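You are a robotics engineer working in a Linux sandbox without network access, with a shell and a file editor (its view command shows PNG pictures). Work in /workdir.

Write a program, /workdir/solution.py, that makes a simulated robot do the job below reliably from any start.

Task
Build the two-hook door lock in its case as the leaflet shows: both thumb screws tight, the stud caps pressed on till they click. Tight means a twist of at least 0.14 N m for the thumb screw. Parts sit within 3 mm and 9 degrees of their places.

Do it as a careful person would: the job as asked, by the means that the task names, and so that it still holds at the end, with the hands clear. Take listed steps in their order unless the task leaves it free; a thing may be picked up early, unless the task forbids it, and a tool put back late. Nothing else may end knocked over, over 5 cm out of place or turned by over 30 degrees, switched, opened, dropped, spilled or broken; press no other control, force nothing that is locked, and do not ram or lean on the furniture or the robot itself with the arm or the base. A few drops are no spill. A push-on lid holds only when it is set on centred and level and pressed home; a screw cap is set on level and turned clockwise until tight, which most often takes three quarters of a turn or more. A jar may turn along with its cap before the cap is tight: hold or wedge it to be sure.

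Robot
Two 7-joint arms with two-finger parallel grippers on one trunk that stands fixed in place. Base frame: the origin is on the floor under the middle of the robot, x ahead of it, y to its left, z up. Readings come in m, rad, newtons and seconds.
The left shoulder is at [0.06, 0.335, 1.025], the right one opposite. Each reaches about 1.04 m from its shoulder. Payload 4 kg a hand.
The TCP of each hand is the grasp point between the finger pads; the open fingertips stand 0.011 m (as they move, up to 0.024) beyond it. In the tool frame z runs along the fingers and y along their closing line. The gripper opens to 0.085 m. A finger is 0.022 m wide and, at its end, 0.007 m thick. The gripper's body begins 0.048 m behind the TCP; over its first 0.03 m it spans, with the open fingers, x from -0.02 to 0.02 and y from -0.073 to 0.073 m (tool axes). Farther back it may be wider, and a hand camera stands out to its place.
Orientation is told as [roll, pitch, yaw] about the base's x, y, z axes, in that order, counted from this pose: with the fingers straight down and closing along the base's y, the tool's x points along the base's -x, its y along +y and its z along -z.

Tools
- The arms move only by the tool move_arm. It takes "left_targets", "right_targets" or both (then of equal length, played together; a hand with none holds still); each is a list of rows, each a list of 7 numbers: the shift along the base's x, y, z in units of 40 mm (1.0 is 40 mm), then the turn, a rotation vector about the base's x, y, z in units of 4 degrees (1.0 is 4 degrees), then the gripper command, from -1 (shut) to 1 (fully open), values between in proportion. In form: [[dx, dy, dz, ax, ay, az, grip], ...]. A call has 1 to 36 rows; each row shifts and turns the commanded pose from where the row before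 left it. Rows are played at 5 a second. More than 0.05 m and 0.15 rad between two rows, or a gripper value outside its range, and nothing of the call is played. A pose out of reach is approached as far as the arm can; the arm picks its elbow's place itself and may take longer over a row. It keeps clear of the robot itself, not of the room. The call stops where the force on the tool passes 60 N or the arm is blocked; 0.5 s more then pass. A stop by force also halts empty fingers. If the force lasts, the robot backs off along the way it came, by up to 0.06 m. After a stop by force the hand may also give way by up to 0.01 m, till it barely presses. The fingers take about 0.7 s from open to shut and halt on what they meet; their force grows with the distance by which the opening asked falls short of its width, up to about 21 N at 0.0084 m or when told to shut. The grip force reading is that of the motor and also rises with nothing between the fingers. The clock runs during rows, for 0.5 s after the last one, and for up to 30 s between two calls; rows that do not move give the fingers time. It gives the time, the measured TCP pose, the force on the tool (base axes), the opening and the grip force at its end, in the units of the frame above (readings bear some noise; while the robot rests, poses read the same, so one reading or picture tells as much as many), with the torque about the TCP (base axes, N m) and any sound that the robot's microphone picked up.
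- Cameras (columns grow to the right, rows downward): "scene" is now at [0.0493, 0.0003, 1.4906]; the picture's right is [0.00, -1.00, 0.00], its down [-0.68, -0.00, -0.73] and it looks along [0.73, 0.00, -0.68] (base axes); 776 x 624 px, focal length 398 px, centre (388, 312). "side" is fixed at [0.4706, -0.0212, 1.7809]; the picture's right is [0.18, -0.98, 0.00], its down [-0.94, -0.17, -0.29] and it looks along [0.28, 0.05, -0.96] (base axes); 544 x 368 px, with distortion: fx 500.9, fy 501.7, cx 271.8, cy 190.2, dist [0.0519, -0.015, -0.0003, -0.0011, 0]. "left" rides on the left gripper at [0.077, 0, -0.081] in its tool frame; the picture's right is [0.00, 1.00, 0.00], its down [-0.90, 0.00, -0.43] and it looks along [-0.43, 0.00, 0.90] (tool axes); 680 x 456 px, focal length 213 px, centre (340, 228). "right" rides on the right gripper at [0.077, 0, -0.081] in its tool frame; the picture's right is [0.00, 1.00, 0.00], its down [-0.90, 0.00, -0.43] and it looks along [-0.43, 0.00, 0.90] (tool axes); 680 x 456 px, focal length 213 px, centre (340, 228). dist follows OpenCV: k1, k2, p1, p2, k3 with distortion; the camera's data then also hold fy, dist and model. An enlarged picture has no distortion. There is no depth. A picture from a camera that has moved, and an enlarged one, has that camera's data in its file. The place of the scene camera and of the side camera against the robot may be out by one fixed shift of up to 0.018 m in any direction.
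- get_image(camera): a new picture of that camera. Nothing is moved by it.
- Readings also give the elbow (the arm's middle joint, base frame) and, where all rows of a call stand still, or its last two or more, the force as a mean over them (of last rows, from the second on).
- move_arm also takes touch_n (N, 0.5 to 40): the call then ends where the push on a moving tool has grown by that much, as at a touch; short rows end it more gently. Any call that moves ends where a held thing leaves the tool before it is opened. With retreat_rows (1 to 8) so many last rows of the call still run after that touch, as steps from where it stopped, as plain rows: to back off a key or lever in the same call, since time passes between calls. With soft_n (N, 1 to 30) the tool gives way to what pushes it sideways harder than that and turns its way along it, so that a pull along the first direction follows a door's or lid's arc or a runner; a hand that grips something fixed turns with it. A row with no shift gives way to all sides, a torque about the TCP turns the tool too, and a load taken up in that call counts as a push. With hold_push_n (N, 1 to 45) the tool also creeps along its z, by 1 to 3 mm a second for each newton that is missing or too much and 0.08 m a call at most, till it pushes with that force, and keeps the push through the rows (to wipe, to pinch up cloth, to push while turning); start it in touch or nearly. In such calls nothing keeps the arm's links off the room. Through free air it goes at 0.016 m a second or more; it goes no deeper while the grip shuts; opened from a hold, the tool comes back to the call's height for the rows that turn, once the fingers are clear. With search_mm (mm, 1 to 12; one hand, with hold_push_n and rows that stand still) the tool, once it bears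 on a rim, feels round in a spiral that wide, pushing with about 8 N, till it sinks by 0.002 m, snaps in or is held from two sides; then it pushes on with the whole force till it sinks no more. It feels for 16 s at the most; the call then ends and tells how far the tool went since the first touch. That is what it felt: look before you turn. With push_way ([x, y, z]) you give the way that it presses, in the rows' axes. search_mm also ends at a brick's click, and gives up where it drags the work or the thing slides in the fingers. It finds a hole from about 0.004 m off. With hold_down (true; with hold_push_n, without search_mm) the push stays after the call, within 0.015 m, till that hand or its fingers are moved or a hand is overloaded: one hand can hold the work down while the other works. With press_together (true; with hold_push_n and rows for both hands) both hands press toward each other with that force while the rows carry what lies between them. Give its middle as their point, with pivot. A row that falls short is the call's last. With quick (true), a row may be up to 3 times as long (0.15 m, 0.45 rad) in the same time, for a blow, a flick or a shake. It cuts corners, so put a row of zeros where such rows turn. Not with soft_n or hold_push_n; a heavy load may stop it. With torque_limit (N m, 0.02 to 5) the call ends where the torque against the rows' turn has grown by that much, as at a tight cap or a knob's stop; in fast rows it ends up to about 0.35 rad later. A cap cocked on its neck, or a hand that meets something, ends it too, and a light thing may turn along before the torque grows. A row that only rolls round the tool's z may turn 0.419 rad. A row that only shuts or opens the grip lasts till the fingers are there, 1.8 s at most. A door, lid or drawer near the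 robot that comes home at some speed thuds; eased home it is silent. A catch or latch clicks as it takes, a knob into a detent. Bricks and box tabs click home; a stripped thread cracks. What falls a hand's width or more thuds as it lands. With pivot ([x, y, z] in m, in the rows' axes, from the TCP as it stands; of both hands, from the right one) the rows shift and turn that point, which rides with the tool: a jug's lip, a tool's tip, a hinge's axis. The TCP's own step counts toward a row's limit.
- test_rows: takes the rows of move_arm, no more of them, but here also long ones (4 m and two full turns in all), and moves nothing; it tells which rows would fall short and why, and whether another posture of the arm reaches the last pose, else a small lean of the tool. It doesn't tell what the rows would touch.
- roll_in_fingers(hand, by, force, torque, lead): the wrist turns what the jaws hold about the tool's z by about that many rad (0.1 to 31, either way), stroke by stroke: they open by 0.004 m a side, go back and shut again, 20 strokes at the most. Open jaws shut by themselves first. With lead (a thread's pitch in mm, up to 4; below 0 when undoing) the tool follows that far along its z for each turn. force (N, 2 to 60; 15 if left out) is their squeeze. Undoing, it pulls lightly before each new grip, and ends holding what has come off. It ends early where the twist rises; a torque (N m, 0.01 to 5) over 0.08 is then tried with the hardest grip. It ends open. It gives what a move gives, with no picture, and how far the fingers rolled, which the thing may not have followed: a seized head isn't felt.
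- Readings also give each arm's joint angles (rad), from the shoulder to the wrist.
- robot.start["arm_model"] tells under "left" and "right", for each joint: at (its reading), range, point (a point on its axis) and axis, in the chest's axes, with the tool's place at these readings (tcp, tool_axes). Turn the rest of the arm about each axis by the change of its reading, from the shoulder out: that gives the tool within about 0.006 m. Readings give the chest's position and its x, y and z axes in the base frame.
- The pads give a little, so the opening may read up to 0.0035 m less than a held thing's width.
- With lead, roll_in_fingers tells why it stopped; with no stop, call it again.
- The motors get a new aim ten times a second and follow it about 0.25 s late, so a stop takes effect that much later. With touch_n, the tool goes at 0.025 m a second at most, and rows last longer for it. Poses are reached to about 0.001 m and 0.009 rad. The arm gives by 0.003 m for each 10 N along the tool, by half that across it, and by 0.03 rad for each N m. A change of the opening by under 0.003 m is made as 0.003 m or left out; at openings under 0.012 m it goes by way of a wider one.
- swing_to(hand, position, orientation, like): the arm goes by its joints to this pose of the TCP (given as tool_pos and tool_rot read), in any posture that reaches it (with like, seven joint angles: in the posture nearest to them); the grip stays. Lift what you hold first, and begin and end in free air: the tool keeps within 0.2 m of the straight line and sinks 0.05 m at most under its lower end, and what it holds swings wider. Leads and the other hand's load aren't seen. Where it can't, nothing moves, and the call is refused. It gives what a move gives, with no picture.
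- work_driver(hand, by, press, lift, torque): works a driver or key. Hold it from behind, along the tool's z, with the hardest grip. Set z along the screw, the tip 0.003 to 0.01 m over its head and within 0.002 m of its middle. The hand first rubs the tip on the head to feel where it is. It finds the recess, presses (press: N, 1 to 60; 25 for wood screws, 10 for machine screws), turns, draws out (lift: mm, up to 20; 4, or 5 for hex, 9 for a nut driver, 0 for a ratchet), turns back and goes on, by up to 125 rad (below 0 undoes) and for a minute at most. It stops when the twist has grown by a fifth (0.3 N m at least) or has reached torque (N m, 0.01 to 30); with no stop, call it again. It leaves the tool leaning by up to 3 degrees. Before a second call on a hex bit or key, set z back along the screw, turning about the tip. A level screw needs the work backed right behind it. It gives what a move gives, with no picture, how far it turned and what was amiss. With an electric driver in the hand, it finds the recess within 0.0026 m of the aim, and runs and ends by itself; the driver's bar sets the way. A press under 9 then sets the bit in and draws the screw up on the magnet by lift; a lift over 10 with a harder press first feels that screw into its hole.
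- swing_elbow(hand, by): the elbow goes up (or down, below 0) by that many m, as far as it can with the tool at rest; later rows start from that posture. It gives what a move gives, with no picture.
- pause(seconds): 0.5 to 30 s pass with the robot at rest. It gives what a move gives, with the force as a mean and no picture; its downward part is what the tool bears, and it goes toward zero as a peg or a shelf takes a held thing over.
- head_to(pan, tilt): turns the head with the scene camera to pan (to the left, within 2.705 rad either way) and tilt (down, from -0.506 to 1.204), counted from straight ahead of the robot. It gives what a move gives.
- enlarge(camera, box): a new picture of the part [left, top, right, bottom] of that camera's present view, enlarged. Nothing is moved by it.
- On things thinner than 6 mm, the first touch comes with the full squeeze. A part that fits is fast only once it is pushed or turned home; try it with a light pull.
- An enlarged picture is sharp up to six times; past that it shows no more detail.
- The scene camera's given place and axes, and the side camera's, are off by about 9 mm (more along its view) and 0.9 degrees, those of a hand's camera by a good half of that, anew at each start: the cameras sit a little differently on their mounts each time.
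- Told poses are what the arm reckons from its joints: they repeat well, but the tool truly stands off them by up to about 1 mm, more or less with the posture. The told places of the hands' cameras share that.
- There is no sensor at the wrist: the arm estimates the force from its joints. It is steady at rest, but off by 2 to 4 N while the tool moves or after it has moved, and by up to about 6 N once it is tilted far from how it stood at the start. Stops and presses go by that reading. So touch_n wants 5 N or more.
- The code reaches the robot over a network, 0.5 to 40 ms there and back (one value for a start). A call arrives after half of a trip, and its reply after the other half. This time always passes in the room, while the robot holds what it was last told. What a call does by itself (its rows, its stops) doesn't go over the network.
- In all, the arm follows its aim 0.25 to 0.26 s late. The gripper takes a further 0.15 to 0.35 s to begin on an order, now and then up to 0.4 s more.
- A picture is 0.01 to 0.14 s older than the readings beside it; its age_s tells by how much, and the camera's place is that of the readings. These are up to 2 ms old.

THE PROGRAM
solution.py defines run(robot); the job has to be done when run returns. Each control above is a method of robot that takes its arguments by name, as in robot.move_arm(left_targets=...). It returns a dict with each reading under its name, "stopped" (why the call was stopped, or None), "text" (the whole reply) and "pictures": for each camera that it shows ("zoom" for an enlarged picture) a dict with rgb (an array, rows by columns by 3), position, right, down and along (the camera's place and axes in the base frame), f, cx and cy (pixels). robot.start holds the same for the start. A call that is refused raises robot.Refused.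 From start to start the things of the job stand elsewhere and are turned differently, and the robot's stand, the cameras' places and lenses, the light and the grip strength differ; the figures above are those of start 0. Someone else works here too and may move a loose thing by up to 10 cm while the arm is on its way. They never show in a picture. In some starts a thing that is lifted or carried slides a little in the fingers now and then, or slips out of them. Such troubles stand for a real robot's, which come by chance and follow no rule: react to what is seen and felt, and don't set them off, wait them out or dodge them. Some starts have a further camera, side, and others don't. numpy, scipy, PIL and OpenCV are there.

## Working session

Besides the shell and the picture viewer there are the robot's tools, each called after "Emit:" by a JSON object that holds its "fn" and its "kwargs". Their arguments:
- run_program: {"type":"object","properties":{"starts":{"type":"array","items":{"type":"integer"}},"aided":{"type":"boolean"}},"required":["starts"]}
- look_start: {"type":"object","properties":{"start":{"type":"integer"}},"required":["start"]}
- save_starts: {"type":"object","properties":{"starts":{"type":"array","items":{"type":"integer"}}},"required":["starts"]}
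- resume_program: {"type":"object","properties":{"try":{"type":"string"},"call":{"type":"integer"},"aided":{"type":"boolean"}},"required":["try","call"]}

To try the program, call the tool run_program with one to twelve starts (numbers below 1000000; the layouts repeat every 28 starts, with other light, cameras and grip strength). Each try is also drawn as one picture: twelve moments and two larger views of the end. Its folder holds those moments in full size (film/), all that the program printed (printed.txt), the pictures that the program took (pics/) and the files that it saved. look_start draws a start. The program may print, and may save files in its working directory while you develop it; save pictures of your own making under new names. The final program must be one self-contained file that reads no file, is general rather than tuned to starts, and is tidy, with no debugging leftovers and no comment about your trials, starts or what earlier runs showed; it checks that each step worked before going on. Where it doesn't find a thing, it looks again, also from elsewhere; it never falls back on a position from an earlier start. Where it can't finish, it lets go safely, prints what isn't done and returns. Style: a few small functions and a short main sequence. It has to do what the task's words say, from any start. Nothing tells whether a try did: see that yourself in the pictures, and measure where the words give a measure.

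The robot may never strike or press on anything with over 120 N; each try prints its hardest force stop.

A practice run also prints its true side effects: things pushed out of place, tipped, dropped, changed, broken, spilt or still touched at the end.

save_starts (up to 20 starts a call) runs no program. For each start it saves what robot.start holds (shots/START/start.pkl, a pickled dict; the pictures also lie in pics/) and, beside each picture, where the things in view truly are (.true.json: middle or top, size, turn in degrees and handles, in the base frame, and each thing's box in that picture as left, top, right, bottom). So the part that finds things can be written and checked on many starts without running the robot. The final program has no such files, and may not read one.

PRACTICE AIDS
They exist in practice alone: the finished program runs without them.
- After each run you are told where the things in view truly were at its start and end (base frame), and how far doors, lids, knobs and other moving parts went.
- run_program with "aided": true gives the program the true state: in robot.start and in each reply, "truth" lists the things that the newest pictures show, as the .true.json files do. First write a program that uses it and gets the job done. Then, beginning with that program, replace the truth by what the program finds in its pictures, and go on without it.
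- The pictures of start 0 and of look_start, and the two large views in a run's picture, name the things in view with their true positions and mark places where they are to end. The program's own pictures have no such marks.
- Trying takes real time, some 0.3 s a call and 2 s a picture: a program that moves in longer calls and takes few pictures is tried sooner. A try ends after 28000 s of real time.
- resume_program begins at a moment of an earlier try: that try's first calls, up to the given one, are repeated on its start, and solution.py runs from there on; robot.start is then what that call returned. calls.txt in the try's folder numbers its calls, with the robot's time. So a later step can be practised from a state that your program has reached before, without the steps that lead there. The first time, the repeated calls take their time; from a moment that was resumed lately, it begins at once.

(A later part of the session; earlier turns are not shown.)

```bash
cd /workdir && cat src/00_head.py src/10_geometry.py src/20_parts.py src/22_kinds.py src/25_gripper.py
```

```text
"""Builds the two-hook door lock. Lengths are in mm and angles in degrees unless a name says otherwise."""
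import itertools
from dataclasses import dataclass
from functools import cache, cached_property

import cv2
import numpy as np
from numpy.linalg import inv, norm
from scipy import ndimage
from scipy.optimize import linear_sum_assignment
from scipy.spatial.distance import cdist
from scipy.spatial.transform import Rotation

VOXEL = 0.5
LOWER, UPPER = 0, -1
X, Y, Z = np.eye(3)
# ---------------------------------------------------------------- poses and solids

def pose(xyz=(0, 0, 0), yaw=0.0, rot=None):
    """A 4 x 4 pose from a place and either a yaw or a rotation matrix."""
    T = np.eye(4)
    T[:3, :3] = turn((0, 0, yaw)) if rot is None else rot
    T[:3, 3] = xyz
    return T


def turn(vector):
    return Rotation.from_rotvec(np.array(vector, float), degrees=True).as_matrix()


def turn_vector(rot):
    return Rotation.from_matrix(rot[:3, :3]).as_rotvec(degrees=True)


def apply(T, points):
    return np.asarray(points, float) @ T[:3, :3].T + T[:3, 3]


def nudge(T, step):
    """T shifted by step[:3] and turned about its own origin by step[3:]."""
    return pose(T[:3, 3] + step[:3], rot=turn(step[3:]) @ T[:3, :3])


def offset(T, origin):
    """The step that nudges origin to T."""
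    return np.r_[T[:3, 3] - origin[:3, 3], turn_vector(T[:3, :3] @ origin[:3, :3].T)]


def freedom(T, shifts, turns, frame=None):
    """The likely nudges of T as columns: shifts along and turns about the axes of a frame (the base's, at T)."""
    frame = pose(T[:3, 3]) if frame is None else frame
    axes, arm = frame[:3, :3], T[:3, 3] - frame[:3, 3]
    swing = np.radians(np.cross(axes.T, arm).T)
    return np.block([[axes, swing], [np.zeros((3, 3)), axes]]) * np.r_[shifts, turns]


def unit(v):
    return v / np.maximum(norm(v, axis=-1, keepdims=True), 1e-9)


def arccos(value):
    return np.degrees(np.arccos(np.clip(value, -1, 1)))


def righting(up):
    """The least turn that makes a direction point straight up."""
    return turn(arccos(up[2]) * (unit(np.cross(up, Z)) if norm(up[:2]) > 1e-6 else X))


def heading(degrees):
    return np.array([np.cos(np.radians(degrees)), np.sin(np.radians(degrees))])


def bearing(v):
    return np.degrees(np.arctan2(v[1], v[0]))


def circle(r, x=0.0, y=0.0, corners=28):
    return heading(np.arange(corners) * 360 / corners).T * r + (x, y)


def rectangle(x0, x1, y0, y1, r=0.0):
    (x0, x1), (y0, y1) = sorted((x0, x1)), sorted((y0, y1))
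    corners = np.array([(x1 - r, y1 - r), (x0 + r, y1 - r), (x0 + r, y0 + r), (x1 - r, y0 + r)])
    if not r:
        return corners
    return np.array([c + r * heading(90 * k + a) for k, c in enumerate(corners) for a in (0, 30, 60, 90)])


def mirrored(half):
    """A whole outline from its half at x >= 0."""
    return np.array(list(half) + [(-x, y) for x, y in half[::-1] if x])


def box_crossing(low, high, points, way):
    """How far along its way each point's ray enters and leaves a box."""
    cuts = np.stack([(low - points) / (way + 1e-9), (high - points) / (way + 1e-9)])
    return np.maximum(cuts.min(0).max(-1), 0.5), cuts.max(0).min(-1)


class Solid:
    """An outline drawn out from low to high along an axis, whose place in the outline z then takes.

    top and foot are (height, inset) of a taper at that end; a hole takes material away and shows one rim."""

    def __init__(self, outline, low, high, top=None, foot=None, hole=False, rim=UPPER, along="z"):
        outline = np.array(outline, float)
        x, y = outline.T
        if (np.sum(x * np.roll(y, -1) - y * np.roll(x, -1)) < 0) != hole:
            outline = outline[::-1]
        outward = unit(np.roll(outline, -1, 0) - outline)[:, ::-1] * (1, -1)
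        before = np.roll(outward, 1, 0)
        mitre = (outward + before) / (1 + np.sum(outward * before, 1))[:, None]
        levels = [(low, foot[1]), (low + foot[0], 0)] if foot else [(low, 0)]
        levels += [(high - top[0], 0), (high, top[1])] if top else [(high, 0)]
        self.rings = np.array([np.c_[outline - mitre * inset, np.full(len(x), z)] for z, inset in levels])
        self.hole, self.rim, self.axes = hole, rim, {"x": [2, 1, 0], "y": [0, 2, 1], "z": [0, 1, 2]}[along]

    def edges(self):
        """The edges as (start, end, normal of one face, normal of the other)."""
        here, ahead = self.rings, np.roll(self.rings, -1, 1)
        sides = unit(np.cross(ahead[:-1] - here[:-1], here[1:] - here[:-1]))
        cap = np.broadcast_to((0.0, 0.0, 1.0), here[:1].shape)
        faces = np.concatenate([-cap, sides, cap])
        around = np.stack([here, ahead, faces[:-1], faces[1:]], 2)
        upright = np.stack([here[:-1], here[1:], sides, np.roll(sides, 1, 1)], 2)
        edges = around[self.rim] if self.hole else np.concatenate([around, upright])
        return edges.reshape(-1, 4, 3)[..., self.axes]

    def draw(self, mask, project):
        """Draws the solid's silhouette into a mask."""
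        rings = np.round(project(self.rings[..., self.axes]) * 16).astype(np.int32)
        walls = np.stack([rings[0], np.roll(rings[0], 1, 0), np.roll(rings[-1], 1, 0), rings[-1]], 1)
        for face in (*rings, *walls):
            cv2.fillPoly(mask, [face], 1, shift=4)

    def stamp(self, filled, corner):
        """Draws the solid into a voxel grid."""
        grid = filled.transpose(self.axes)
        rings = (self.rings - corner[self.axes]) / VOXEL
        heights = rings[:, 0, 2]
        for k in range(max(0, round(heights[0]) - self.hole), min(grid.shape[2], round(heights[-1]) + 1 + self.hole)):
            at = np.interp(k, heights, np.arange(len(rings)))
            below = min(int(at), len(rings) - 2)
            outline = rings[below] + (at - below) * (rings[below + 1] - rings[below])
            mask = np.zeros(grid.shape[:2], np.uint8)
            cv2.fillPoly(mask, [np.round(outline[:, 1::-1] * 16).astype(np.int32)], 1, shift=4)
            grid[:, :, k][mask > 0] = not self.hole


class Shape:
    """A rigid body made of solids, with its edges, its inside and points on its skin."""

    def __init__(self, *solids):
        self.solids = solids
        self.measure(np.concatenate([solid.edges() for solid in solids]))

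    def measure(self, edges):
        self.edges, one, other = edges, edges[:, 2], edges[:, 3]
        self.sharp = (np.sum(one * other, 1) < 0.6) | (np.maximum(one[:, 2], other[:, 2]) > 0.999)
        self.low, self.high = self.edges[:, 0].min(0), self.edges[:, 0].max(0)
        self.middle, self.radius = (self.low + self.high) / 2, norm(self.high - self.low) / 2
        self.corner = self.low - 2 * VOXEL
        self.corners = np.array(list(itertools.product(*zip(self.low, self.high))))

    @cached_property
    def filled(self):
        grid = np.zeros(np.ceil((self.high - self.corner) / VOXEL).astype(int) + 3, bool)
        for solid in self.solids:
            solid.stamp(grid, self.corner)
        return grid

    @cached_property
    def centroid(self):
        return np.argwhere(self.filled).mean(0) * VOXEL + self.corner

    @cached_property
    def core(self):
        return ndimage.binary_erosion(self.filled)

    @cached_property
    def skin(self):
        cells = np.argwhere(self.filled & ~self.core)
        cells = cells[np.random.default_rng(0).permutation(len(cells))]
        points = cells[np.unique(cells // 4, axis=0, return_index=True)[1]] * VOXEL + self.corner
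        return np.clip(points, self.low, self.high)

    def draw(self, mask, T, project):
        for solid in self.solids:
            if not solid.hole:
                solid.draw(mask, lambda points: project(apply(T, points)))

    def hides(self, points, eye):
        """Which of the points lie behind this body as seen from the eye (all in its frame)."""
        way = unit(eye - points)
        enter, leave = box_crossing(self.low, self.high, points, way)
        hidden = np.zeros(len(points), bool)
        crossing = np.flatnonzero(leave > enter)
        if len(crossing):
            steps = np.linspace(enter[crossing], leave[crossing], int(min(70, (leave - enter).max() / 0.7)) + 2)
            cells = np.round((points[crossing] + steps[..., None] * way[crossing] - self.corner) / VOXEL).astype(int)
            hidden[crossing] = self.core[cells[..., 0], cells[..., 1], cells[..., 2]].any(0)
        return hidden


class Assembly(Shape):
    """Several (shape, pose) pairs taken as one body."""

    def __init__(self, bodies):
        self.bodies = bodies
        self.measure(np.concatenate([shape.edges @ T[:3, :3].T + np.outer((1, 1, 0, 0), T[:3, 3]) for shape, T in bodies]))
        self.skin = np.concatenate([apply(T, shape.skin) for shape, T in bodies])

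    def draw(self, mask, T, project):
        for shape, place in self.bodies:
            shape.draw(mask, T @ place, project)

    def hides(self, points, eye):
        return np.any([shape.hides(apply(inv(T), points), apply(inv(T), eye)) for shape, T in self.bodies], 0)
# ---------------------------------------------------------------- the shapes of the parts

BEVEL = (0.3, 0.3)
BOTH = (-1, 1)
STAND_HOLES = (-50, 0, 50)


def pin(r, x, y, low, high, taper=(3.0, 1.2)):
    return Solid(circle(r, x, y), low, high, top=taper)


def bore(r, x, y, low, high, rim=UPPER):
    return Solid(circle(r, x, y), low, high, hole=True, rim=rim)


def block(x0, x1, y0, y1, low, high, r=0.0, **kind):
    return Solid(rectangle(x0, x1, y0, y1, r), low, high, **kind)


def case_shape():
    ring = heading(np.linspace(129, 411, 12)).T
    solids = [block(-110, 110, -31, 31, 0, 3, r=4, top=BEVEL), block(-20, 20, 28, 31, 0, 7.5, top=BEVEL),
              block(18, 40, -22.3, 1.3, 3, 8), block(19.2, 38.8, -21.1, 0.1, 3, 8, hole=True),
              block(-37.6, -20.4, -25, 4.5, 3, 8), block(-36.3, -21.7, -25, 3.2, 3, 8, hole=True),
              Solid(np.r_[15.1 * ring, 13.8 * ring[::-1]] + (0, -5), 3, 8)]
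    for s in BOTH:
        solids += [block(20 * s, 110 * s, 28, 31, 0, 21, top=BEVEL), block(107 * s, 110 * s, -26.5, 31, 0, 21, top=BEVEL),
                   block(20 * s, 44 * s, 16.5, 28, 3, 8), block(21.4 * s, 42.6 * s, 17.8, 27.5, 3, 8, hole=True),
                   pin(6.5, 96 * s, 17, 3, 21, (0.5, 0.5)), bore(2.8, 96 * s, 17, 9, 21),
                   pin(3.5, 92 * s, -11, 3, 29), pin(4, 58 * s, -5, 3, 19.5)]
        solids += [pin(2, x * s, y, 3, 9, (2.5, 1)) for x, y in ((8.7, 13), (49.3, -22), (66.7, -22))]
    return Shape(*solids)


CRANK = [(6, 9.6), (6, 17), (4.2, 21.2), (0, 23)]


def hook_shape():
    boss = mirrored([(6, -9.6), (9.2, -6.3), (11, -2.3), (11, 2.3), (9.2, 6.3)] + CRANK)
    claw = [(-6, -38), (-2.9, -44), (4.1, -47), (13, -46), (19, -41), (21, -34), (20, -29.1), (14.1, -29.1),
            (13, -35), (10, -37), (6, -35)]
    return Shape(Solid(list(boss) + claw, 0, 9, top=BEVEL), bore(4.5, 0, 0, 0, 9), pin(2.5, 0, 17, 9, 17))


def hub_shape():
    disc = [(2, -11.8), (5.8, -10.5), (9, -7.9), (11.1, -4.4), (11.9, -0.5), (11.4, 3.4), (9.7, 6.9), (7, 9.5)]
    return Shape(Solid(mirrored(disc + CRANK), 0, 9, top=BEVEL), block(-4.65, 4.65, -4.65, 4.65, 0, 9, hole=True),
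                 pin(2.5, 0, 17, 9, 17))


def faceplate_shape():
    outline = [(125, 0), (125, 18), (-125, 18), (-125, 0)]
    for x, height in ((-58, 10), (-29, 12), (58, 10)):
        outline += [(x - 7, 0), (x - 7, height), (x + 7, height), (x + 7, 0)]
    solids = [Solid(outline, -20, -16, along="y")]
    for s in BOTH:
        solids += [block(82 * s, 102 * s, -16, 10, 0, 12), bore(4.05, 92 * s, 0, 0, 12)]
    return Shape(*solids)


def cover_shape():
    solids = [block(-110, 110, -29, 29, 0, 3, r=4, top=BEVEL), bore(6.5, 0, -7, 0, 3)]
    for s in BOTH:
        solids += [bore(3.3, 96 * s, 15, 0, 3), bore(4.1, 92 * s, -13, 0, 3), pin(3, 62 * s, 16, 3, 28, (3, 1))]
    return Shape(*solids)


def backplate_shape():
    return Shape(block(-76, 76, -24, 24, 0, 9, r=9, top=(0.5, 0.5)), bore(6.5, 0, -10, 0, 9), bore(9, -32, -8, 0, 9),
                 bore(3.55, -62, 13, 0, 9), bore(3.55, 62, 13, 0, 9))


def handle_shape():
    arch = mirrored([(34, 41.8), (42, 38.2), (46, 30), (47, 0), (36.3, 0), (34, 25), (29.2, 29.6)])
    foot = mirrored([(7.2, 44.3), (9, 54), (9, 62), (7.8, 66.5), (4.5, 69.8), (0, 71)])[:, ::-1]
    solids = [Solid(arch, -7, 7, top=(1, 1), foot=(1, 1), along="y")]
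    for s in BOTH:
        solids += [Solid(foot * (s, 1), 0, 8, top=(0.5, 0.5)), bore(3.55, 62 * s, 0, 0, 8)]
    return Shape(*solids)


def lever_shape():
    half = [(0, -9.5), (4.7, -8.2), (8.2, -4.7), (9.5, 0), (8.1, 5.1), (5, 28), (2.4, 31)]
    return Shape(Solid(mirrored(half)[:, ::-1], 0, 16, top=(0.6, 0.6)),
                 block(-4.5, 4.5, -4.5, 4.5, 0, 13, hole=True, rim=LOWER))


SHAPES = {
    "case": case_shape(), "hook": hook_shape(), "hub": hub_shape(), "faceplate": faceplate_shape(),
    "cover": cover_shape(), "backplate": backplate_shape(), "handle": handle_shape(), "lever": lever_shape(),
    "plunger": Shape(Solid(mirrored([(2, -21), (5.9, -15), (5.7, 21)]), 0, 11)),
    "detent": Shape(block(-8, 8, -9, 9, 0, 13.2, top=BEVEL, foot=(0.5, 0.5)), bore(3.6, 0, 0, 13, 13.2)),
    "guide": Shape(block(-9, 9, -4, 4, 0, 15.8, top=(0.5, 0.5), foot=(0.5, 0.5))),
    "bar": Shape(block(-70, 70, -6.5, 6.5, 0, 6, r=4.5, top=BEVEL), *(bore(3.35, x, 0, 0, 6) for x in (-58, 0, 58))),
    "screw": Shape(Solid(circle(9.9), 11.5, 22, top=(0.7, 0.7), foot=(0.7, 0.7)), Solid(circle(3), 0, 11.5, foot=(2, 1))),
    "spindle": Shape(block(-4, 4, -4, 4, 0, 43, top=(2, 1.5))),
    "cylinder": Shape(Solid(circle(8.5), 0, 22, top=(0.7, 0.7), foot=(1.5, 1)), bore(5.5, 0, 0, 21.8, 22),
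                      block(-0.7, 0.7, -4.3, 4.3, 21, 22, hole=True)),
    "cap": Shape(Solid(circle(7), 0, 12, top=(2, 3)), bore(3.7, 0, 0, 0, 8, LOWER)),
    "rack": Shape(block(-40, 40, -5, 5, 0, 4), block(40, 50, -65, 65, 0, 10), block(-50, -40, -65, 65, 0, 10)),
    "stand": Shape(block(-75, 75, -16, 16, 0, 18.5, r=3, top=(0.5, 0.5)), *(bore(3.1, x, 0, 4, 18.5) for x in STAND_HOLES)),
}
# ---------------------------------------------------------------- the kinds of parts, and the leaflet's steps

@dataclass(frozen=True)
class Grip:
    """Two opposite faces of a part: their distance, the bearing of the line between them (None for a round part),
    and their extent along the pads and in height. The pads' middle may be set off by shift to either side."""
    width: float
    across: float
    span: tuple
    heights: tuple
    shift: float = 6.0
    centre: tuple = (0, 0)
    cost: float = 0.0


@dataclass(eq=False)
class Kind:
    """How many there are, their colour, the least turn that leaves one the same, how high over its seat one enters,
    its grips, its directions that may point down after a fall, and how far over its seat the fingers may have to stop."""
    name: str
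    count: int
    tone: str
    period: int
    entry: float = 0.0
    grips: tuple = ()
    falls: tuple = ()
    drop: float = 0.0

    @cached_property
    def shape(self):
        return SHAPES[self.name]

    def grounded(self, rot):
        """Its pose, so turned, on the plane z = 0."""
        return pose((0, 0, -(self.shape.edges[:, 0] @ rot[2]).min()), rot=rot)

    @cached_property
    def rests(self):
        """The poses in which it can lie, the upright one first."""
        return [self.grounded(righting(-unit(np.array(down, float)))) for down in (-Z, *self.falls)]

    def leans(self, rest):
        """The poses in which it may be let go to come down into a rest: tipped towards each rest that is less upright."""
        leans = [rest]
        for up in (rest[:3, :3] @ other[2, :3] for other in self.rests if other[2, 2] < rest[2, 2] - 0.01):
            tipped = [self.grounded(turn(by * unit(np.cross(up, Z))) @ rest[:3, :3]) for by in range(90)]
            rise = np.diff([apply(T, self.shape.centroid)[2] for T in tipped])
            balance = 5 + np.argmax(rise[5:] < 0)
            leans += [tipped[balance - 17]] if balance > 22 else []
        return leans

    def settled(self, T):
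        """Where it comes to lie when it is let go at T, on the table."""
        up = max((T[:3, :3] @ rest[2, :3] for rest in self.rests), key=lambda up: up[2])
        pivot = min(apply(T, self.shape.edges[:, 0]), key=lambda point: point[2])
        return pose(pivot, rot=righting(up)) @ pose(-pivot) @ T

    def yaws(self, rest, step):
        """The yaws that give it different looks in a rest."""
        return np.arange(0, self.period if abs(rest[2, 2]) > 0.999 else 360, step)


ROUND = 30
CRANK_PIN = Grip(5, None, (-1, 1), (9, 15), 7, (0, 17), 7)
KINDS = {kind.name: kind for kind in (
    Kind("case", 1, "grey", 360, 0, (Grip(62, 90, (-19, 19), (0, 3)),)),
    Kind("plunger", 1, "brass", 360, 3,
         (Grip(12, 0, (-17, 17), (0, 11), 7, (0, 2)), Grip(42, 90, (-2, 2), (0, 11), cost=2)), (X,)),
    Kind("detent", 1, "red", 180, 3, (Grip(16, 0, (-9, 9), (0, 13)), Grip(18, 90, (-8, 8), (0, 13))), (X, Y, Z)),
    Kind("guide", 2, "pale", 180, 18, (Grip(18, 0, (-4, 4), (0, 15), 9), Grip(8, 90, (-9, 9), (0, 15))), (X, Y)),
    Kind("hub", 1, "brass", 360, 6,
         (Grip(23.8, 0, (-2, 2), (0, 9)), Grip(34.8, 90, (-1, 1), (0, 9), 5, (0, 5.6), 1), CRANK_PIN),
         ((0, -0.28, 0.96),), 1.5),
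    Kind("hook", 2, "grey", 360, 16.5,
         (Grip(22, 0, (-2, 2), (0, 9)), Grip(70, 93, (-2, 2), (0, 9), 5, (2, -12), 4), CRANK_PIN),
         ((0, -0.13, 0.99),), 2.5),
    Kind("bar", 1, "brass", 180, 8, (Grip(13, 90, (-40, 40), (0, 6), 8),)),
    Kind("faceplate", 1, "grey", 360, 26,
         (Grip(4, 90, (-22, 22), (0, 18), 7, (0, -18)), *(Grip(20, 0, (-10, 10), (0, 12), 8, (92 * s, -2), 15) for s in BOTH)),
         (-Y,)),
    Kind("cover", 1, "grey", 360, 8,
         (Grip(58, 90, (-40, 40), (0, 3), 8), *(Grip(6, None, (-1, 1), (3, 25), 0, (62 * s, 16), 8) for s in BOTH)),
         drop=2.0),
    Kind("screw", 2, "brass", ROUND, 8, (Grip(19.8, None, (-1, 1), (12, 21)),), (X, Z, (0.84, 0, -0.54))),
    Kind("backplate", 1, "pale", 360, 25, (Grip(48, 90, (-40, 40), (0, 9), 12),)),
    Kind("spindle", 1, "black", 90, 30, (Grip(8, 0, (-4, 4), (22, 41), 8), Grip(8, 90, (-4, 4), (22, 41), 8)), (X,)),
    Kind("lever", 1, "black", 360, 13, (Grip(19, 90, (-1, 1), (0, 15)), Grip(40.5, 0, (-1, 1), (0, 15), 5, (10.75, 0), 2)),
         ((0.16, -0.99, 0), (0.16, 0.99, 0), Z)),
    Kind("cylinder", 1, "brass", 180, 9, (Grip(17, None, (-1, 1), (2, 21)),), (X, Z)),
    Kind("handle", 1, "pale", 180, 16,
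         (Grip(14, 90, (-29, 29), (30, 41), 10), *(Grip(12.3, 0, (-6, 6), (9, 25), 12, (40.5 * s, 0), 9) for s in BOTH)),
         ((0, 1, 0.06),)),
    Kind("cap", 2, "black", ROUND, 8, (Grip(14, None, (-1, 1), (0, 10)),), (X, Z)),
    Kind("rack", 1, "brass", 180), Kind("stand", 1, "brass", 180))}

# The parts in the leaflet's order, before and after the screws are tightened, each with its seat in the case's frame.
INSIDE = [("plunger", -29, -20, 3), ("detent", 29, -10.5, 3), ("guide", -32, 24, 3), ("guide", 32, 24, 3),
          ("hub", 0, -5, 3), ("hook", -58, -5, 3), ("hook", 58, -5, 3), ("bar", 0, 12, 12), ("faceplate", 0, -11, 3),
          ("cover", 0, 2, 21), ("screw", -96, 17, 16.2), ("screw", 96, 17, 16.2)]
OUTSIDE = [("backplate", 0, 5, 24), ("spindle", 0, -5, 3), ("lever", 0, -5, 33), ("cylinder", -32, -3, 24),
           ("handle", 0, 18, 33), ("cap", -62, 18, 41), ("cap", 62, 18, 41)]
LEAFLET = INSIDE + OUTSIDE
TIGHT_SCREW_HEIGHT = 12.0
# What a part goes onto or into, where that is not the case.
MATES = {"screw": "cover", "backplate": "cover", "spindle": "hub", "lever": "spindle", "cylinder": "backplate",
         "handle": "cover", "cap": "cover"}


@dataclass(eq=False)
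class Thing:
    """A part where it is in the base frame, its seat once it is in the lock, and whether it may have had a fall."""
    kind: Kind
    pose: np.ndarray
    seat: np.ndarray = None
    fallen: bool = False

    @property
    def body(self):
        return self.kind.shape, self.pose

    @property
    def middle(self):
        return apply(self.pose, self.kind.shape.middle)

    @property
    def corners(self):
        return apply(self.pose, self.kind.shape.corners)

    @property
    def skin(self):
        return apply(self.pose, self.kind.shape.skin)

    @property
    def upright(self):
        return self.pose[2, 2] > 0.98
# ---------------------------------------------------------------- the gripper, in its tool frame

FULLY_OPEN = 85.2
PAD_WIDTH, PAD_LENGTH, PAD_THICKNESS = 22.0, 37.5, 7.3


def fingertip(opening):
    """How far the fingertips stand beyond the TCP."""
    return np.sqrt(57.49 ** 2 - (opening / 2 - 5.7) ** 2) - 33.08


def gripper_boxes(narrow, wide=None):
    """(low, high) corners of boxes round the hand while its opening goes from narrow to wide."""
    inner, outer, tip = narrow / 2, (narrow if wide is None else wide) / 2, fingertip(narrow)
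    finger = np.array([[(-11, inner, tip - PAD_LENGTH), (11, outer + PAD_THICKNESS, tip)],
                       [(-11, inner, tip - 45), (11, outer + 13.3, tip - 6)],
                       [(-20, inner, -85), (20, outer + 32, tip - 37)]])
    body = [[(-22, -73, -85), (22, 73, -48)], [(-45, -60, -330), (45, 60, -78)], [(52, -24, -115), (104, 24, -52)],
            [(-62, -24, -155), (-35, 24, -95)], [(0, -48, -215), (100, 48, -150)]]
    return np.concatenate([finger, np.sort(finger * (1, -1, 1), axis=1), body])


def open_fingers_shape():
    """The open pads and the palm, on which a hand's camera is gauged."""
    tip = fingertip(FULLY_OPEN)
    pad = mirrored([(11, tip - PAD_LENGTH)] + [(6.28, tip - 4.72) + 4.72 * heading(a) for a in (0, 22.5, 45, 67.5, 90)])
    palm = mirrored([(15.16, -55), (15.16, -49.27), (7.79, -49.27), (0, -51.34)])[:, ::-1]
    layers = [sorted((inner * s, outer * s)) for s in BOTH for inner, outer in ((42.76, 44.33), (44.33, 49.4))]
    return Shape(*(Solid(pad, *layer, along="y") for layer in layers), Solid(palm, 8.47, 11.47, along="x"))


OPEN_FINGERS = open_fingers_shape()
KNUCKLES = np.array([[(-15, 47, -50), (15, 62, -29)], [(-15, -62, -50), (15, -47, -29)], [(-15, 36, -60), (15, 62, -38)],
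                     [(-15, -62, -60), (15, -36, -38)], [(-20, -25, -75), (12.5, 25, -54.5)]])
```

```bash
cd /workdir && cat src/30_vision.py src/35_survey.py
```

```text
# ---------------------------------------------------------------- fitting shapes to pictures

def greenness(rgb, least=0.06, surely=0.13):
    """From 0 to 1: how much a colour is that of the table."""
    red, green, blue = np.moveaxis(rgb, -1, 0)
    return np.clip(((green - np.maximum(red, blue)) / (green + 15) - least) / (surely - least), 0, 1)


def tint_of(rgb):
    """The gains that take a camera's colour cast out of a picture with the table in it."""
    small = cv2.resize(rgb.astype(np.float32), None, fx=0.2, fy=0.2, interpolation=cv2.INTER_AREA).reshape(-1, 3)
    green = greenness(small, 0.0, 1.0)
    table = np.median(small[green >= 0.7 * np.percentile(green, 95)], 0)
    return np.float32((0.81, 1, 0.81) * table[[1, 1, 1]] / table)


def balanced(rgb, tint):
    """A picture with its cast taken out and its exposure evened out on the table's green."""
    rgb = rgb * tint
    table = rgb[::4, ::4, 1][greenness(rgb[::4, ::4]) > 0.5]
    return rgb * np.float32(170 / np.median(table)) if len(table) > 500 else rgb


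class View:
    """A picture with its camera's pose, and the boxes of the hand (in the tool's frame) that stand in it."""

    def __init__(self, rgb, f, centre, camera, tool, boxes):
        self.rgb, self.f, self.centre = rgb, f, np.array(centre, float)
        self.camera, self.eye, self.tool, self.boxes = camera, camera[:3, 3], tool, boxes
        self.size = np.array(rgb.shape[1::-1])
        self.smooth = cv2.GaussianBlur(rgb, (0, 0), 0.8)

    def project(self, points):
        local = (points - self.eye) @ self.camera[:3, :3]
        return self.f * local[..., :2] / np.maximum(local[..., 2:], 1.0) + self.centre

    def cast(self, pixels, height):
        """Where the rays through pixels meet the level plane at a height."""
        pixels = (np.asarray(pixels, float) - self.centre) / self.f
        rays = np.concatenate([pixels, np.ones_like(pixels[..., :1])], -1) @ self.camera[:3, :3].T
        return self.eye + rays * (height - self.eye[2]) / np.minimum(rays[..., 2:], -0.05)

    def pixel_slopes(self, points):
        """How each point's pixel moves with the point: N x 2 x 3."""
        axes = self.camera[:3, :3].T
        local = (points - self.eye) @ axes.T
        return self.f / local[:, 2, None, None] * (axes[:2] - (local[:, :2] / local[:, 2:])[..., None] * axes[2])

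    def scale(self, point):
        """Pixels per mm at a point."""
        return self.f / max(1.0, (point - self.eye) @ self.camera[:3, 2])

    def colours(self, pixels):
        flat = pixels.reshape(len(pixels), -1, 2).astype(np.float32)
        values = cv2.remap(self.smooth, flat, None, cv2.INTER_LINEAR, borderMode=cv2.BORDER_REPLICATE)
        return values.reshape(pixels.shape[:-1] + (3,))

    def shows(self, points, others=()):
        """Which points are in the picture and behind neither the hand nor the other (shape, pose) pairs."""
        pixels = self.project(points)
        shown = np.all((pixels > 3) & (pixels < self.size - 4), 1)
        back = inv(self.tool)
        near = apply(back, points)[:, None]
        enter, leave = box_crossing(self.boxes[:, 0], self.boxes[:, 1], near, unit(apply(back, self.eye) - near))
        shown &= ~np.any(leave > enter, 1)
        for shape, T in others:
            back = inv(T)
            shown[shown] = ~shape.hides(apply(back, points[shown]), apply(back, self.eye))
        return shown

    def silhouette(self, shape, T, margin=0, zoom=1.0):
        """The shape's mask in a window round it, and that window's top left pixel."""
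        pixels = zoom * self.project(apply(T, shape.corners))
        corner = np.floor(pixels.min(0)).astype(int) - margin
        mask = np.zeros(np.minimum(np.ceil(pixels.max(0)).astype(int) + margin + 1 - corner, 3000)[::-1], np.uint8)
        shape.draw(mask, T, lambda points: zoom * self.project(points) - corner)
        return mask, corner


@dataclass
class Contour:
    """Points on the edges of a body that a view shows, their outward normals there, and which lie on its outline."""
    view: View
    points: np.ndarray
    normals: np.ndarray
    outline: np.ndarray
    spacing: float

    @property
    def weights(self):
        return np.where(self.outline, 1.0, 0.5)

    def pose_slopes(self, T):
        """How far each point moves along its normal, in pixels, with a nudge of T."""
        slopes = np.einsum("ni,nij->nj", self.normals, self.view.pixel_slopes(self.points))
        return np.c_[slopes, np.radians(np.cross(self.points - T[:3, 3], slopes))]

    def bareness(self, green=0.9, bright=110):
        """The share of the outline just inside of which the picture shows the table, at least so green and bright."""
        inset = max(3.0, 0.8 * self.view.scale(self.points[0]))
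        colours = self.view.colours((self.view.project(self.points) - inset * self.normals)[:, None])[:, 0]
        return np.sum(self.outline & (greenness(colours) > green) & (colours[:, 1] > bright)) / max(1, self.outline.sum())

    def edges(self, reach):
        """The picture's edges along each normal: their offsets in pixels, and strengths from 0 to 1."""
        along = np.arange(-reach - 4, reach + 5)
        across = self.normals[:, None, ::-1] * (1, -1) * np.array([-1.5, 0, 1.5])[:, None]
        line = self.view.project(self.points)[:, None] + along[:, None] * self.normals[:, None]
        profile = self.view.colours(line[:, :, None] + across[:, None]).mean(2)
        slope = norm(profile[:, 4:-2] - profile[:, 2:-4], axis=2) / 2
        left, mid, right = slope[:, :-2], slope[:, 1:-1], slope[:, 2:]
        peak = (mid > left) & (mid >= right)
        where = along[4:-4] + peak * (left - right) / np.minimum(2 * (left - 2 * mid + right), -1e-6)
        strength = peak * mid ** 2 / (mid ** 2 + 4.0 ** 2) * (mid / (ndimage.maximum_filter1d(mid, 7, axis=1) + 1e-6)) ** 2
        green = greenness(profile)
        before, after = green[:, 1:-7], green[:, 7:-1]
        return where, strength * np.where(self.outline[:, None], 1 - 0.7 * before, 1 - 0.7 * np.minimum(before, after))


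def contour(shape, T, view, others=(), spacing=3.0, most=500):
    """What a view shows of a shape's outline and sharp edges."""
    start, end, one, other = shape.edges.transpose(1, 0, 2)
    sight = apply(inv(T), view.eye) - start
    facing = (np.sum(one * sight, 1) > 0).astype(int) + (np.sum(other * sight, 1) > 0)
    seen = np.flatnonzero((facing == 1) | (facing == 2) & shape.sharp)
    a, b = apply(T, start[seen]), apply(T, end[seen])
    run = view.project(b) - view.project(a)
    length = np.minimum(norm(run, axis=1), 3000) / facing[seen] + 1e-9
    ends = np.cumsum(length)
    spacing = max(spacing, ends[-1] / (3 * most))
    marks = np.arange(0, ends[-1], spacing)
    k = np.searchsorted(ends, marks)
    points = b[k] - ((ends[k] - marks) / length[k])[:, None] * (b - a)[k]
    keep = np.flatnonzero(view.shows(points, [(shape, T)] + list(others)))
    spacing *= max(1, len(keep) / most)
    keep = keep[np.linspace(0, len(keep) - 1, min(most, len(keep))).astype(int)]
    points, k = points[keep], k[keep]
    normals = unit(run[k])[:, ::-1] * (1, -1)
    outward = np.einsum("nij,nj->ni", view.pixel_slopes(points), (one + other)[seen[k]] @ T[:3, :3].T)
    normals *= np.where(np.sum(normals * outward, 1) < 0, -1, 1)[:, None]
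    return Contour(view, points, normals, facing[seen[k]] == 1, spacing)


@dataclass
class Fit:
    """A pose, the share of the shape's edges that the pictures bear out there, and those edges' length in pixels."""
    pose: np.ndarray
    support: float
    length: float = 0.0

    @property
    def evidence(self):
        return (self.support - 0.35) * self.length


def best_fit(fits):
    return max(fits, key=lambda found: found.support)


DRAWS = np.random.default_rng(0).normal(size=(2500, 6)) * np.linspace(0, 1.6, 2500)[:, None] ** 0.5


def best_draw(contours, T, spread, z, extent):
    """Of many poses within an extent of z, the one whose edges meet most of the pictures', and how closely they lie."""
    draws, score, gaps = extent * DRAWS, 0, []
    for c in contours:
        moves = c.pose_slopes(T) @ spread @ draws.T
        reach = int(np.clip(np.percentile(np.abs(moves[:, -200:]), 98), 4, 90))
        gaps.append(max(1.0, reach / 12))
        strength = c.edges(reach)[1]
        bell = -(np.arange(-round(2 * gaps[-1]), round(2 * gaps[-1]) + 1) / gaps[-1]) ** 2 / 6
        ridge = np.pad(ndimage.grey_dilation(strength, structure=bell[None]).clip(0), ((0, 0), (1, 1)))
        cells = np.clip(np.round(moves).astype(int) + reach + 1, 0, 2 * reach + 2)
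        score = score + c.weights @ np.take_along_axis(ridge, cells, 1)
    score = score / sum(c.weights.sum() for c in contours) - 0.004 * np.sum((z + draws) ** 2, 1)
    return z + draws[np.argmax(score)], max(gaps)


def pulled(contours, T, spread, z, blur):
    """One least-squares step of z towards the edges within about blur pixels, and the share of edges so found."""
    A, b, found = np.eye(6), -z, 0
    for c in contours:
        where, strength = c.edges(int(3 * blur) + 1)
        near = strength * np.exp(-where ** 2 / (2 * blur ** 2))
        total = near.sum(1)
        slopes = c.pose_slopes(T) @ spread
        weighted = slopes.T * c.weights * total / (total + 0.15) / (3 * blur) ** 2
        A, b = A + weighted @ slopes, b + weighted @ (np.sum(near * where, 1) / (total + 1e-9))
        found += c.weights @ near.max(1)
    return z + np.linalg.solve(A, b), found / sum(c.weights.sum() for c in contours)


def fit(shape, guess, spread, views, others=()):
    """The pose, some likely nudges (the columns of spread) from the guess, that lays a shape on the views' edges."""
    z, support, blur = np.zeros(6), 0.0, 1.0
    finest = max(1.0, 0.15 * views[0].scale(apply(guess, shape.middle)))
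    for extent in (1.0, 0.35, 0, 0, 0, 0, 0):
        T = nudge(guess, spread @ z)
        contours = [c for c in (contour(shape, T, view, others) for view in views) if len(c.points) > 11]
        if not contours:
            return Fit(guess, 0.0)
        if extent:
            z, blur = best_draw(contours, T, spread, z, extent)
            blur *= 2
        else:
            z, support = pulled(contours, T, spread, z, max(blur, finest))
            blur *= 0.6
    support *= min(1.0, 1.2 - 2 * np.mean([c.bareness() for c in contours]))
    return Fit(nudge(guess, spread @ z), support, sum(c.spacing * c.weights.sum() for c in contours))
# ---------------------------------------------------------------- finding the things on the table

TABLE = 740.0
RACKED = ("bar", "cover")


def tones(rgb):
    """For each tone of part, how well each pixel's colour suits it."""
    red, green, blue = np.moveaxis(rgb, -1, 0)
    warm, ruddy = (red - blue) / (red + blue + 30) > 0.19, (red - green) / (red + green + 30) > 0.21
    glare, dark = rgb.min(-1) > 150, rgb.max(-1) < 110
    suits = {"brass": warm & ~ruddy | glare, "red": ruddy, "black": dark & ~warm, "grey": ~warm, "pale": ~warm & ~dark}
    return {tone: np.where(fits, 1, 0.4).astype(np.float32) for tone, fits in suits.items()}


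def grown(mask, by):
    return cv2.dilate(mask.astype(np.uint8), cv2.getStructuringElement(cv2.MORPH_ELLIPSE, (2 * by + 1,) * 2)) > 0


def window(image, corner, size):
    """A part of an image, with zeros where it reaches beyond."""
    shift = np.float32([[1, 0, -corner[0]], [0, 1, -corner[1]]])
    return cv2.warpAffine(image, shift, (int(size[0]), int(size[1])), flags=cv2.INTER_NEAREST)


def stencil(mask, rim):
    """Weights that give the contrast between a mask and the rim round it."""
    ring = grown(mask, rim) & (mask == 0)
    return (0.5 * mask / max(1, mask.sum()) - 0.5 * ring / max(1, ring.sum())).astype(np.float32)


class Scan:
    """A view of the table, split into its green, the stuff on it that is yet to be named, and the rest."""

    def __init__(self, view):
        self.view, self.tones = view, tones(view.smooth)
        self.scale = view.scale(view.cast(view.centre, TABLE))
        self.green = greenness(view.smooth) > 0.5
        hand = np.zeros(self.green.shape, np.uint8)
        for box in view.boxes:
            corners = view.project(apply(view.tool, list(itertools.product(*box.T))))
            cv2.fillConvexPoly(hand, cv2.convexHull(corners.astype(np.int32)), 1)
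        wide = 2 * int(55 * self.scale) + 1
        rest = np.pad(~self.green, wide, constant_values=True).astype(np.uint8)
        beyond = cv2.morphologyEx(rest, cv2.MORPH_OPEN, np.ones((wide, wide), np.uint8))[wide:-wide, wide:-wide]
        self.stuff = ~self.green & ~grown(hand | beyond, 3)

    def shown(self, shape, T):
        """The share of a body that is in view."""
        return self.view.shows(apply(T, shape.skin[::len(shape.skin) // 40 + 1])).mean()

    def account_for(self, thing):
        mask, corner = self.view.silhouette(*thing.body, margin=8)
        self.stuff &= window(grown(mask, int(2 * self.scale)).astype(np.uint8), -corner, self.view.size) == 0

    def blobs(self):
        """The patches of stuff as (area in square mm, box, centre), largest first."""
        solid = cv2.morphologyEx(self.stuff.astype(np.uint8), cv2.MORPH_OPEN, np.ones((3, 3), np.uint8))
        _, _, stats, centres = cv2.connectedComponentsWithStats(grown(solid, 2).astype(np.uint8))
        blobs = [(s[4] / self.view.scale(self.view.cast(c, TABLE)) ** 2, s[:4], c) for s, c in zip(stats[1:], centres[1:])]
        return sorted((b for b in blobs if b[0] > 110), key=lambda b: -b[0])

    def evidence(self, kind, corner, size):
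        """In a window: 1 for stuff of the kind's colour, down to -1 for the table."""
        stuff, green = (window(mask.astype(np.uint8), corner, size) for mask in (self.stuff, self.green))
        return stuff * (2 * window(self.tones[kind.tone], corner, size) - 1) - green

    def contrast(self, kind, T):
        mask, corner = self.view.silhouette(kind.shape, T, margin=8)
        evidence, weights = self.evidence(kind, corner, mask.shape[::-1]), stencil(mask, int(2 * self.scale) + 1)
        return np.sum(evidence * weights) / (0.3 + 0.7 * np.abs(weights)[evidence != 0].sum())

    def match(self, kind, rest, box, centre):
        """The contrast and pose at which a kind, resting in one way, best covers a blob."""
        shape, view = kind.shape, self.view
        middle = apply(rest, shape.middle)
        spot = view.cast(centre, TABLE + middle[2])
        radius = shape.radius * view.scale(spot)
        zoom = min(1.0, (14 + shape.radius / 6) / radius)
        pad = int(max(radius, 2 * radius - box[2:].max())) + 12
        corner = box[:2] - pad
        evidence = self.evidence(kind, corner, box[2:] + 2 * pad)
        evidence = cv2.resize(evidence, None, fx=zoom, fy=zoom, interpolation=cv2.INTER_AREA)
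        best = (-1, None)
        for yaw in kind.yaws(rest, 5 if shape.radius > 60 else 15):
            T = pose(spot, yaw) @ pose(-middle) @ rest
            mask, at = view.silhouette(shape, T, margin=3, zoom=zoom)
            if np.all(np.less_equal(mask.shape, evidence.shape)):
                _, score, _, found = cv2.minMaxLoc(cv2.matchTemplate(evidence, stencil(mask, 2), cv2.TM_CCORR))
                if score > best[0]:
                    moved = view.cast(centre + corner + (found - at + 0.5) / zoom - 0.5, spot[2])
                    best = (score, pose(moved - spot) @ T)
        return best


def likeness(kind, guess, scans, others):
    """How well the scans that show it bear out a kind near a guessed pose, and the pose that the best of them gives."""
    shape, results = kind.shape, []
    racked, middle = kind.name in RACKED, apply(guess, shape.middle)
    spread = freedom(guess, (2.5, 2.5, 3 * racked), (3 * racked, 3 * racked, 2.5 if shape.radius > 60 else 7), pose(middle))
    for scan in scans:
        shown = scan.shown(shape, guess)
        if shown > 0.5:
            found = fit(shape, guess, spread, [scan.view], others)
            results.append((shown ** 4, (found.support + scan.contrast(kind, found.pose)) / 2, found.pose))
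    if not results:
        return Fit(guess, 0.0)
    weights, scores, poses = zip(*results)
    return Fit(poses[np.argmax(np.multiply(weights, scores))], np.average(scores, weights=weights))


def variants(kind, T, view):
    """The poses that look much like T in a view: turned end for end, and lower down for what may be off its rack."""
    middle = apply(T, kind.shape.middle)
    places = [view.cast(view.project(middle), middle[2] - drop) for drop in ((0, 8) if kind.name in RACKED else (0,))]
    return [pose(place, yaw) @ pose(-middle) @ T for place in places for yaw in (0, 180) if yaw in kind.yaws(T, 180)]


def name_blob(blob, scan, scans, options, others, crowd):
    """Fits of the (kind, rest) options that a blob may be, or be a part of where it is up to crowd times their size."""
    area, box, centre = blob
    spot, matches, fits = scan.view.cast(centre, TABLE), [], {}
    for kind, rest in options:
        rest = pose((0, 0, 9 if kind.name in RACKED else 0)) @ rest
        size = grown(scan.view.silhouette(kind.shape, pose(spot) @ rest, 2)[0], 2).sum() / scan.view.scale(spot) ** 2
        low, high = (0.45 / crowd, 12) if kind.shape.radius > 60 else (0.45, 1.7 * crowd)
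        if low < area / size < high:
            matches.append((*scan.match(kind, rest, box, centre), kind))
    least = max([0.3] + [score - 0.2 for score, _, _ in matches])
    for score, T, kind in matches:
        for guess in variants(kind, T, scan.view) if score > least else ():
            fits[kind] = best_fit([likeness(kind, guess, scans, others), fits.get(kind, Fit(guess, 0.0))])
    return fits


def find_things(scans, wanted, known):
    """The things that the scans show besides the known ones; wanted lists the kind of each that there should be.

    Where some are known already, the others may have had a fall."""
    sightings, things = [], list(known)

    def note(fits):
        kind = max(fits, key=lambda kind: fits[kind].support)
        sightings.append(fits)
        things.append(Thing(kind, fits[kind].pose))
        account_for(things[-1])

    def account_for(thing, spindle=KINDS["spindle"]):
        if thing.kind.name == "stand" and spindle in wanted:
            found = best_fit(likeness(spindle, thing.pose @ pose((x, 0, 4)), scans, [thing.body]) for x in STAND_HOLES)
            if found.support > 0.4:
                note({spindle: found})
        for scan in scans:
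            scan.account_for(thing)

    for thing in known:
        account_for(thing)
    for least, crowd in ((0.66, 1), (0.58, 1), (0.5, 4), (0.4, 4)):
        sure = [thing.kind for thing in things[len(known):]]
        options = [(kind, rest) for kind in dict.fromkeys(wanted) if sure.count(kind) < wanted.count(kind)
                   for rest in kind.rests[:None if known else 1]]
        for scan in scans:
            for blob in scan.blobs():
                x, y, width, height = blob[1]
                if scan.stuff[y:y + height, x:x + width].sum() > 0.4 * blob[0] * scan.scale ** 2:
                    fits = name_blob(blob, scan, scans, options, [t.body for t in things if t.kind.name in RACKED], crowd)
                    if fits and best_fit(fits.values()).support > least:
                        note(fits)
    scores = np.array([[fits[kind].support if kind in fits else 0 for kind in wanted] for fits in sightings])
    pairs = zip(*linear_sum_assignment(scores.reshape(len(sightings), len(wanted)), maximize=True))
    return [Thing(wanted[k], sightings[i][wanted[k]].pose, fallen=bool(known)) for i, k in pairs if scores[i, k] > 0.35]


def still_there(thing, scans, things):
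    """Whether the scans show a thing where it was, or can't tell."""
    others = [other.body for other in things if other is not thing and other.kind.name in RACKED + ("stand",)]
    found = likeness(thing.kind, thing.pose, scans, others)
    in_place = found.support > 0.55 and norm(apply(found.pose, thing.kind.shape.middle) - thing.middle) < 5
    return in_place or all(scan.shown(*thing.body) < 0.7 for scan in scans)


class Table:
    """A map of the table's top, and points on its backdrop: the leaflet that leans there and the wall beyond."""
    CELL, CORNER, SIZE = 4.0, np.array([380.0, -760.0]), (170, 380)

    def __init__(self, scans, things):
        cells = np.stack(np.indices(self.SIZE), -1).reshape(-1, 2) * self.CELL + self.CORNER
        points = np.c_[cells, np.full(len(cells), TABLE)]
        top = self.covered([thing.skin for thing in things])
        for scan in scans:
            pixels = scan.view.project(points).reshape(*self.SIZE, 2).astype(np.float32)
            top |= cv2.remap(scan.green.astype(np.uint8), pixels, None, cv2.INTER_NEAREST) > 0
        patches = ndimage.label(ndimage.binary_opening(ndimage.binary_closing(top, iterations=2), iterations=3))[0]
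        self.top = ndimage.binary_fill_holes(patches == np.bincount(patches[patches > 0]).argmax())
        columns = np.flatnonzero(self.top.any(0))[6:-6:2]
        edge = np.c_[self.SIZE[0] - self.top[::-1, columns].argmax(0), columns] * self.CELL + self.CORNER
        edge[edge[:, 0] > edge[:, 0].max() - 25, 0] += 30
        self.backdrop = np.concatenate([np.c_[edge + (0.2 * z + depth, 0), np.full(len(edge), TABLE + z)]
                                        for z in range(0, 300, 12) for depth in (0, 35, 70)])

    def half_width(self, sign):
        """How far out the table reaches on one side of the robot."""
        return np.max(sign * (np.flatnonzero(self.top.any(0)) * self.CELL + self.CORNER[1]))

    def cells(self, points):
        index = np.clip(np.round((points[..., :2] - self.CORNER) / self.CELL).astype(int), 0, np.array(self.SIZE) - 1)
        return index[..., 0], index[..., 1]

    def covered(self, clouds):
        grid = np.zeros(self.SIZE, bool)
        for points in clouds:
            grid[self.cells(points)] = True
        return grid

    def room(self, clouds, points, edge=True):
        """How far each of the points is from the clouds of points and, unless told not, from the table's edge."""
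        free = (self.top | (not edge)) & ~self.covered(clouds)
        return self.CELL * ndimage.distance_transform_edt(free)[self.cells(points)]
```

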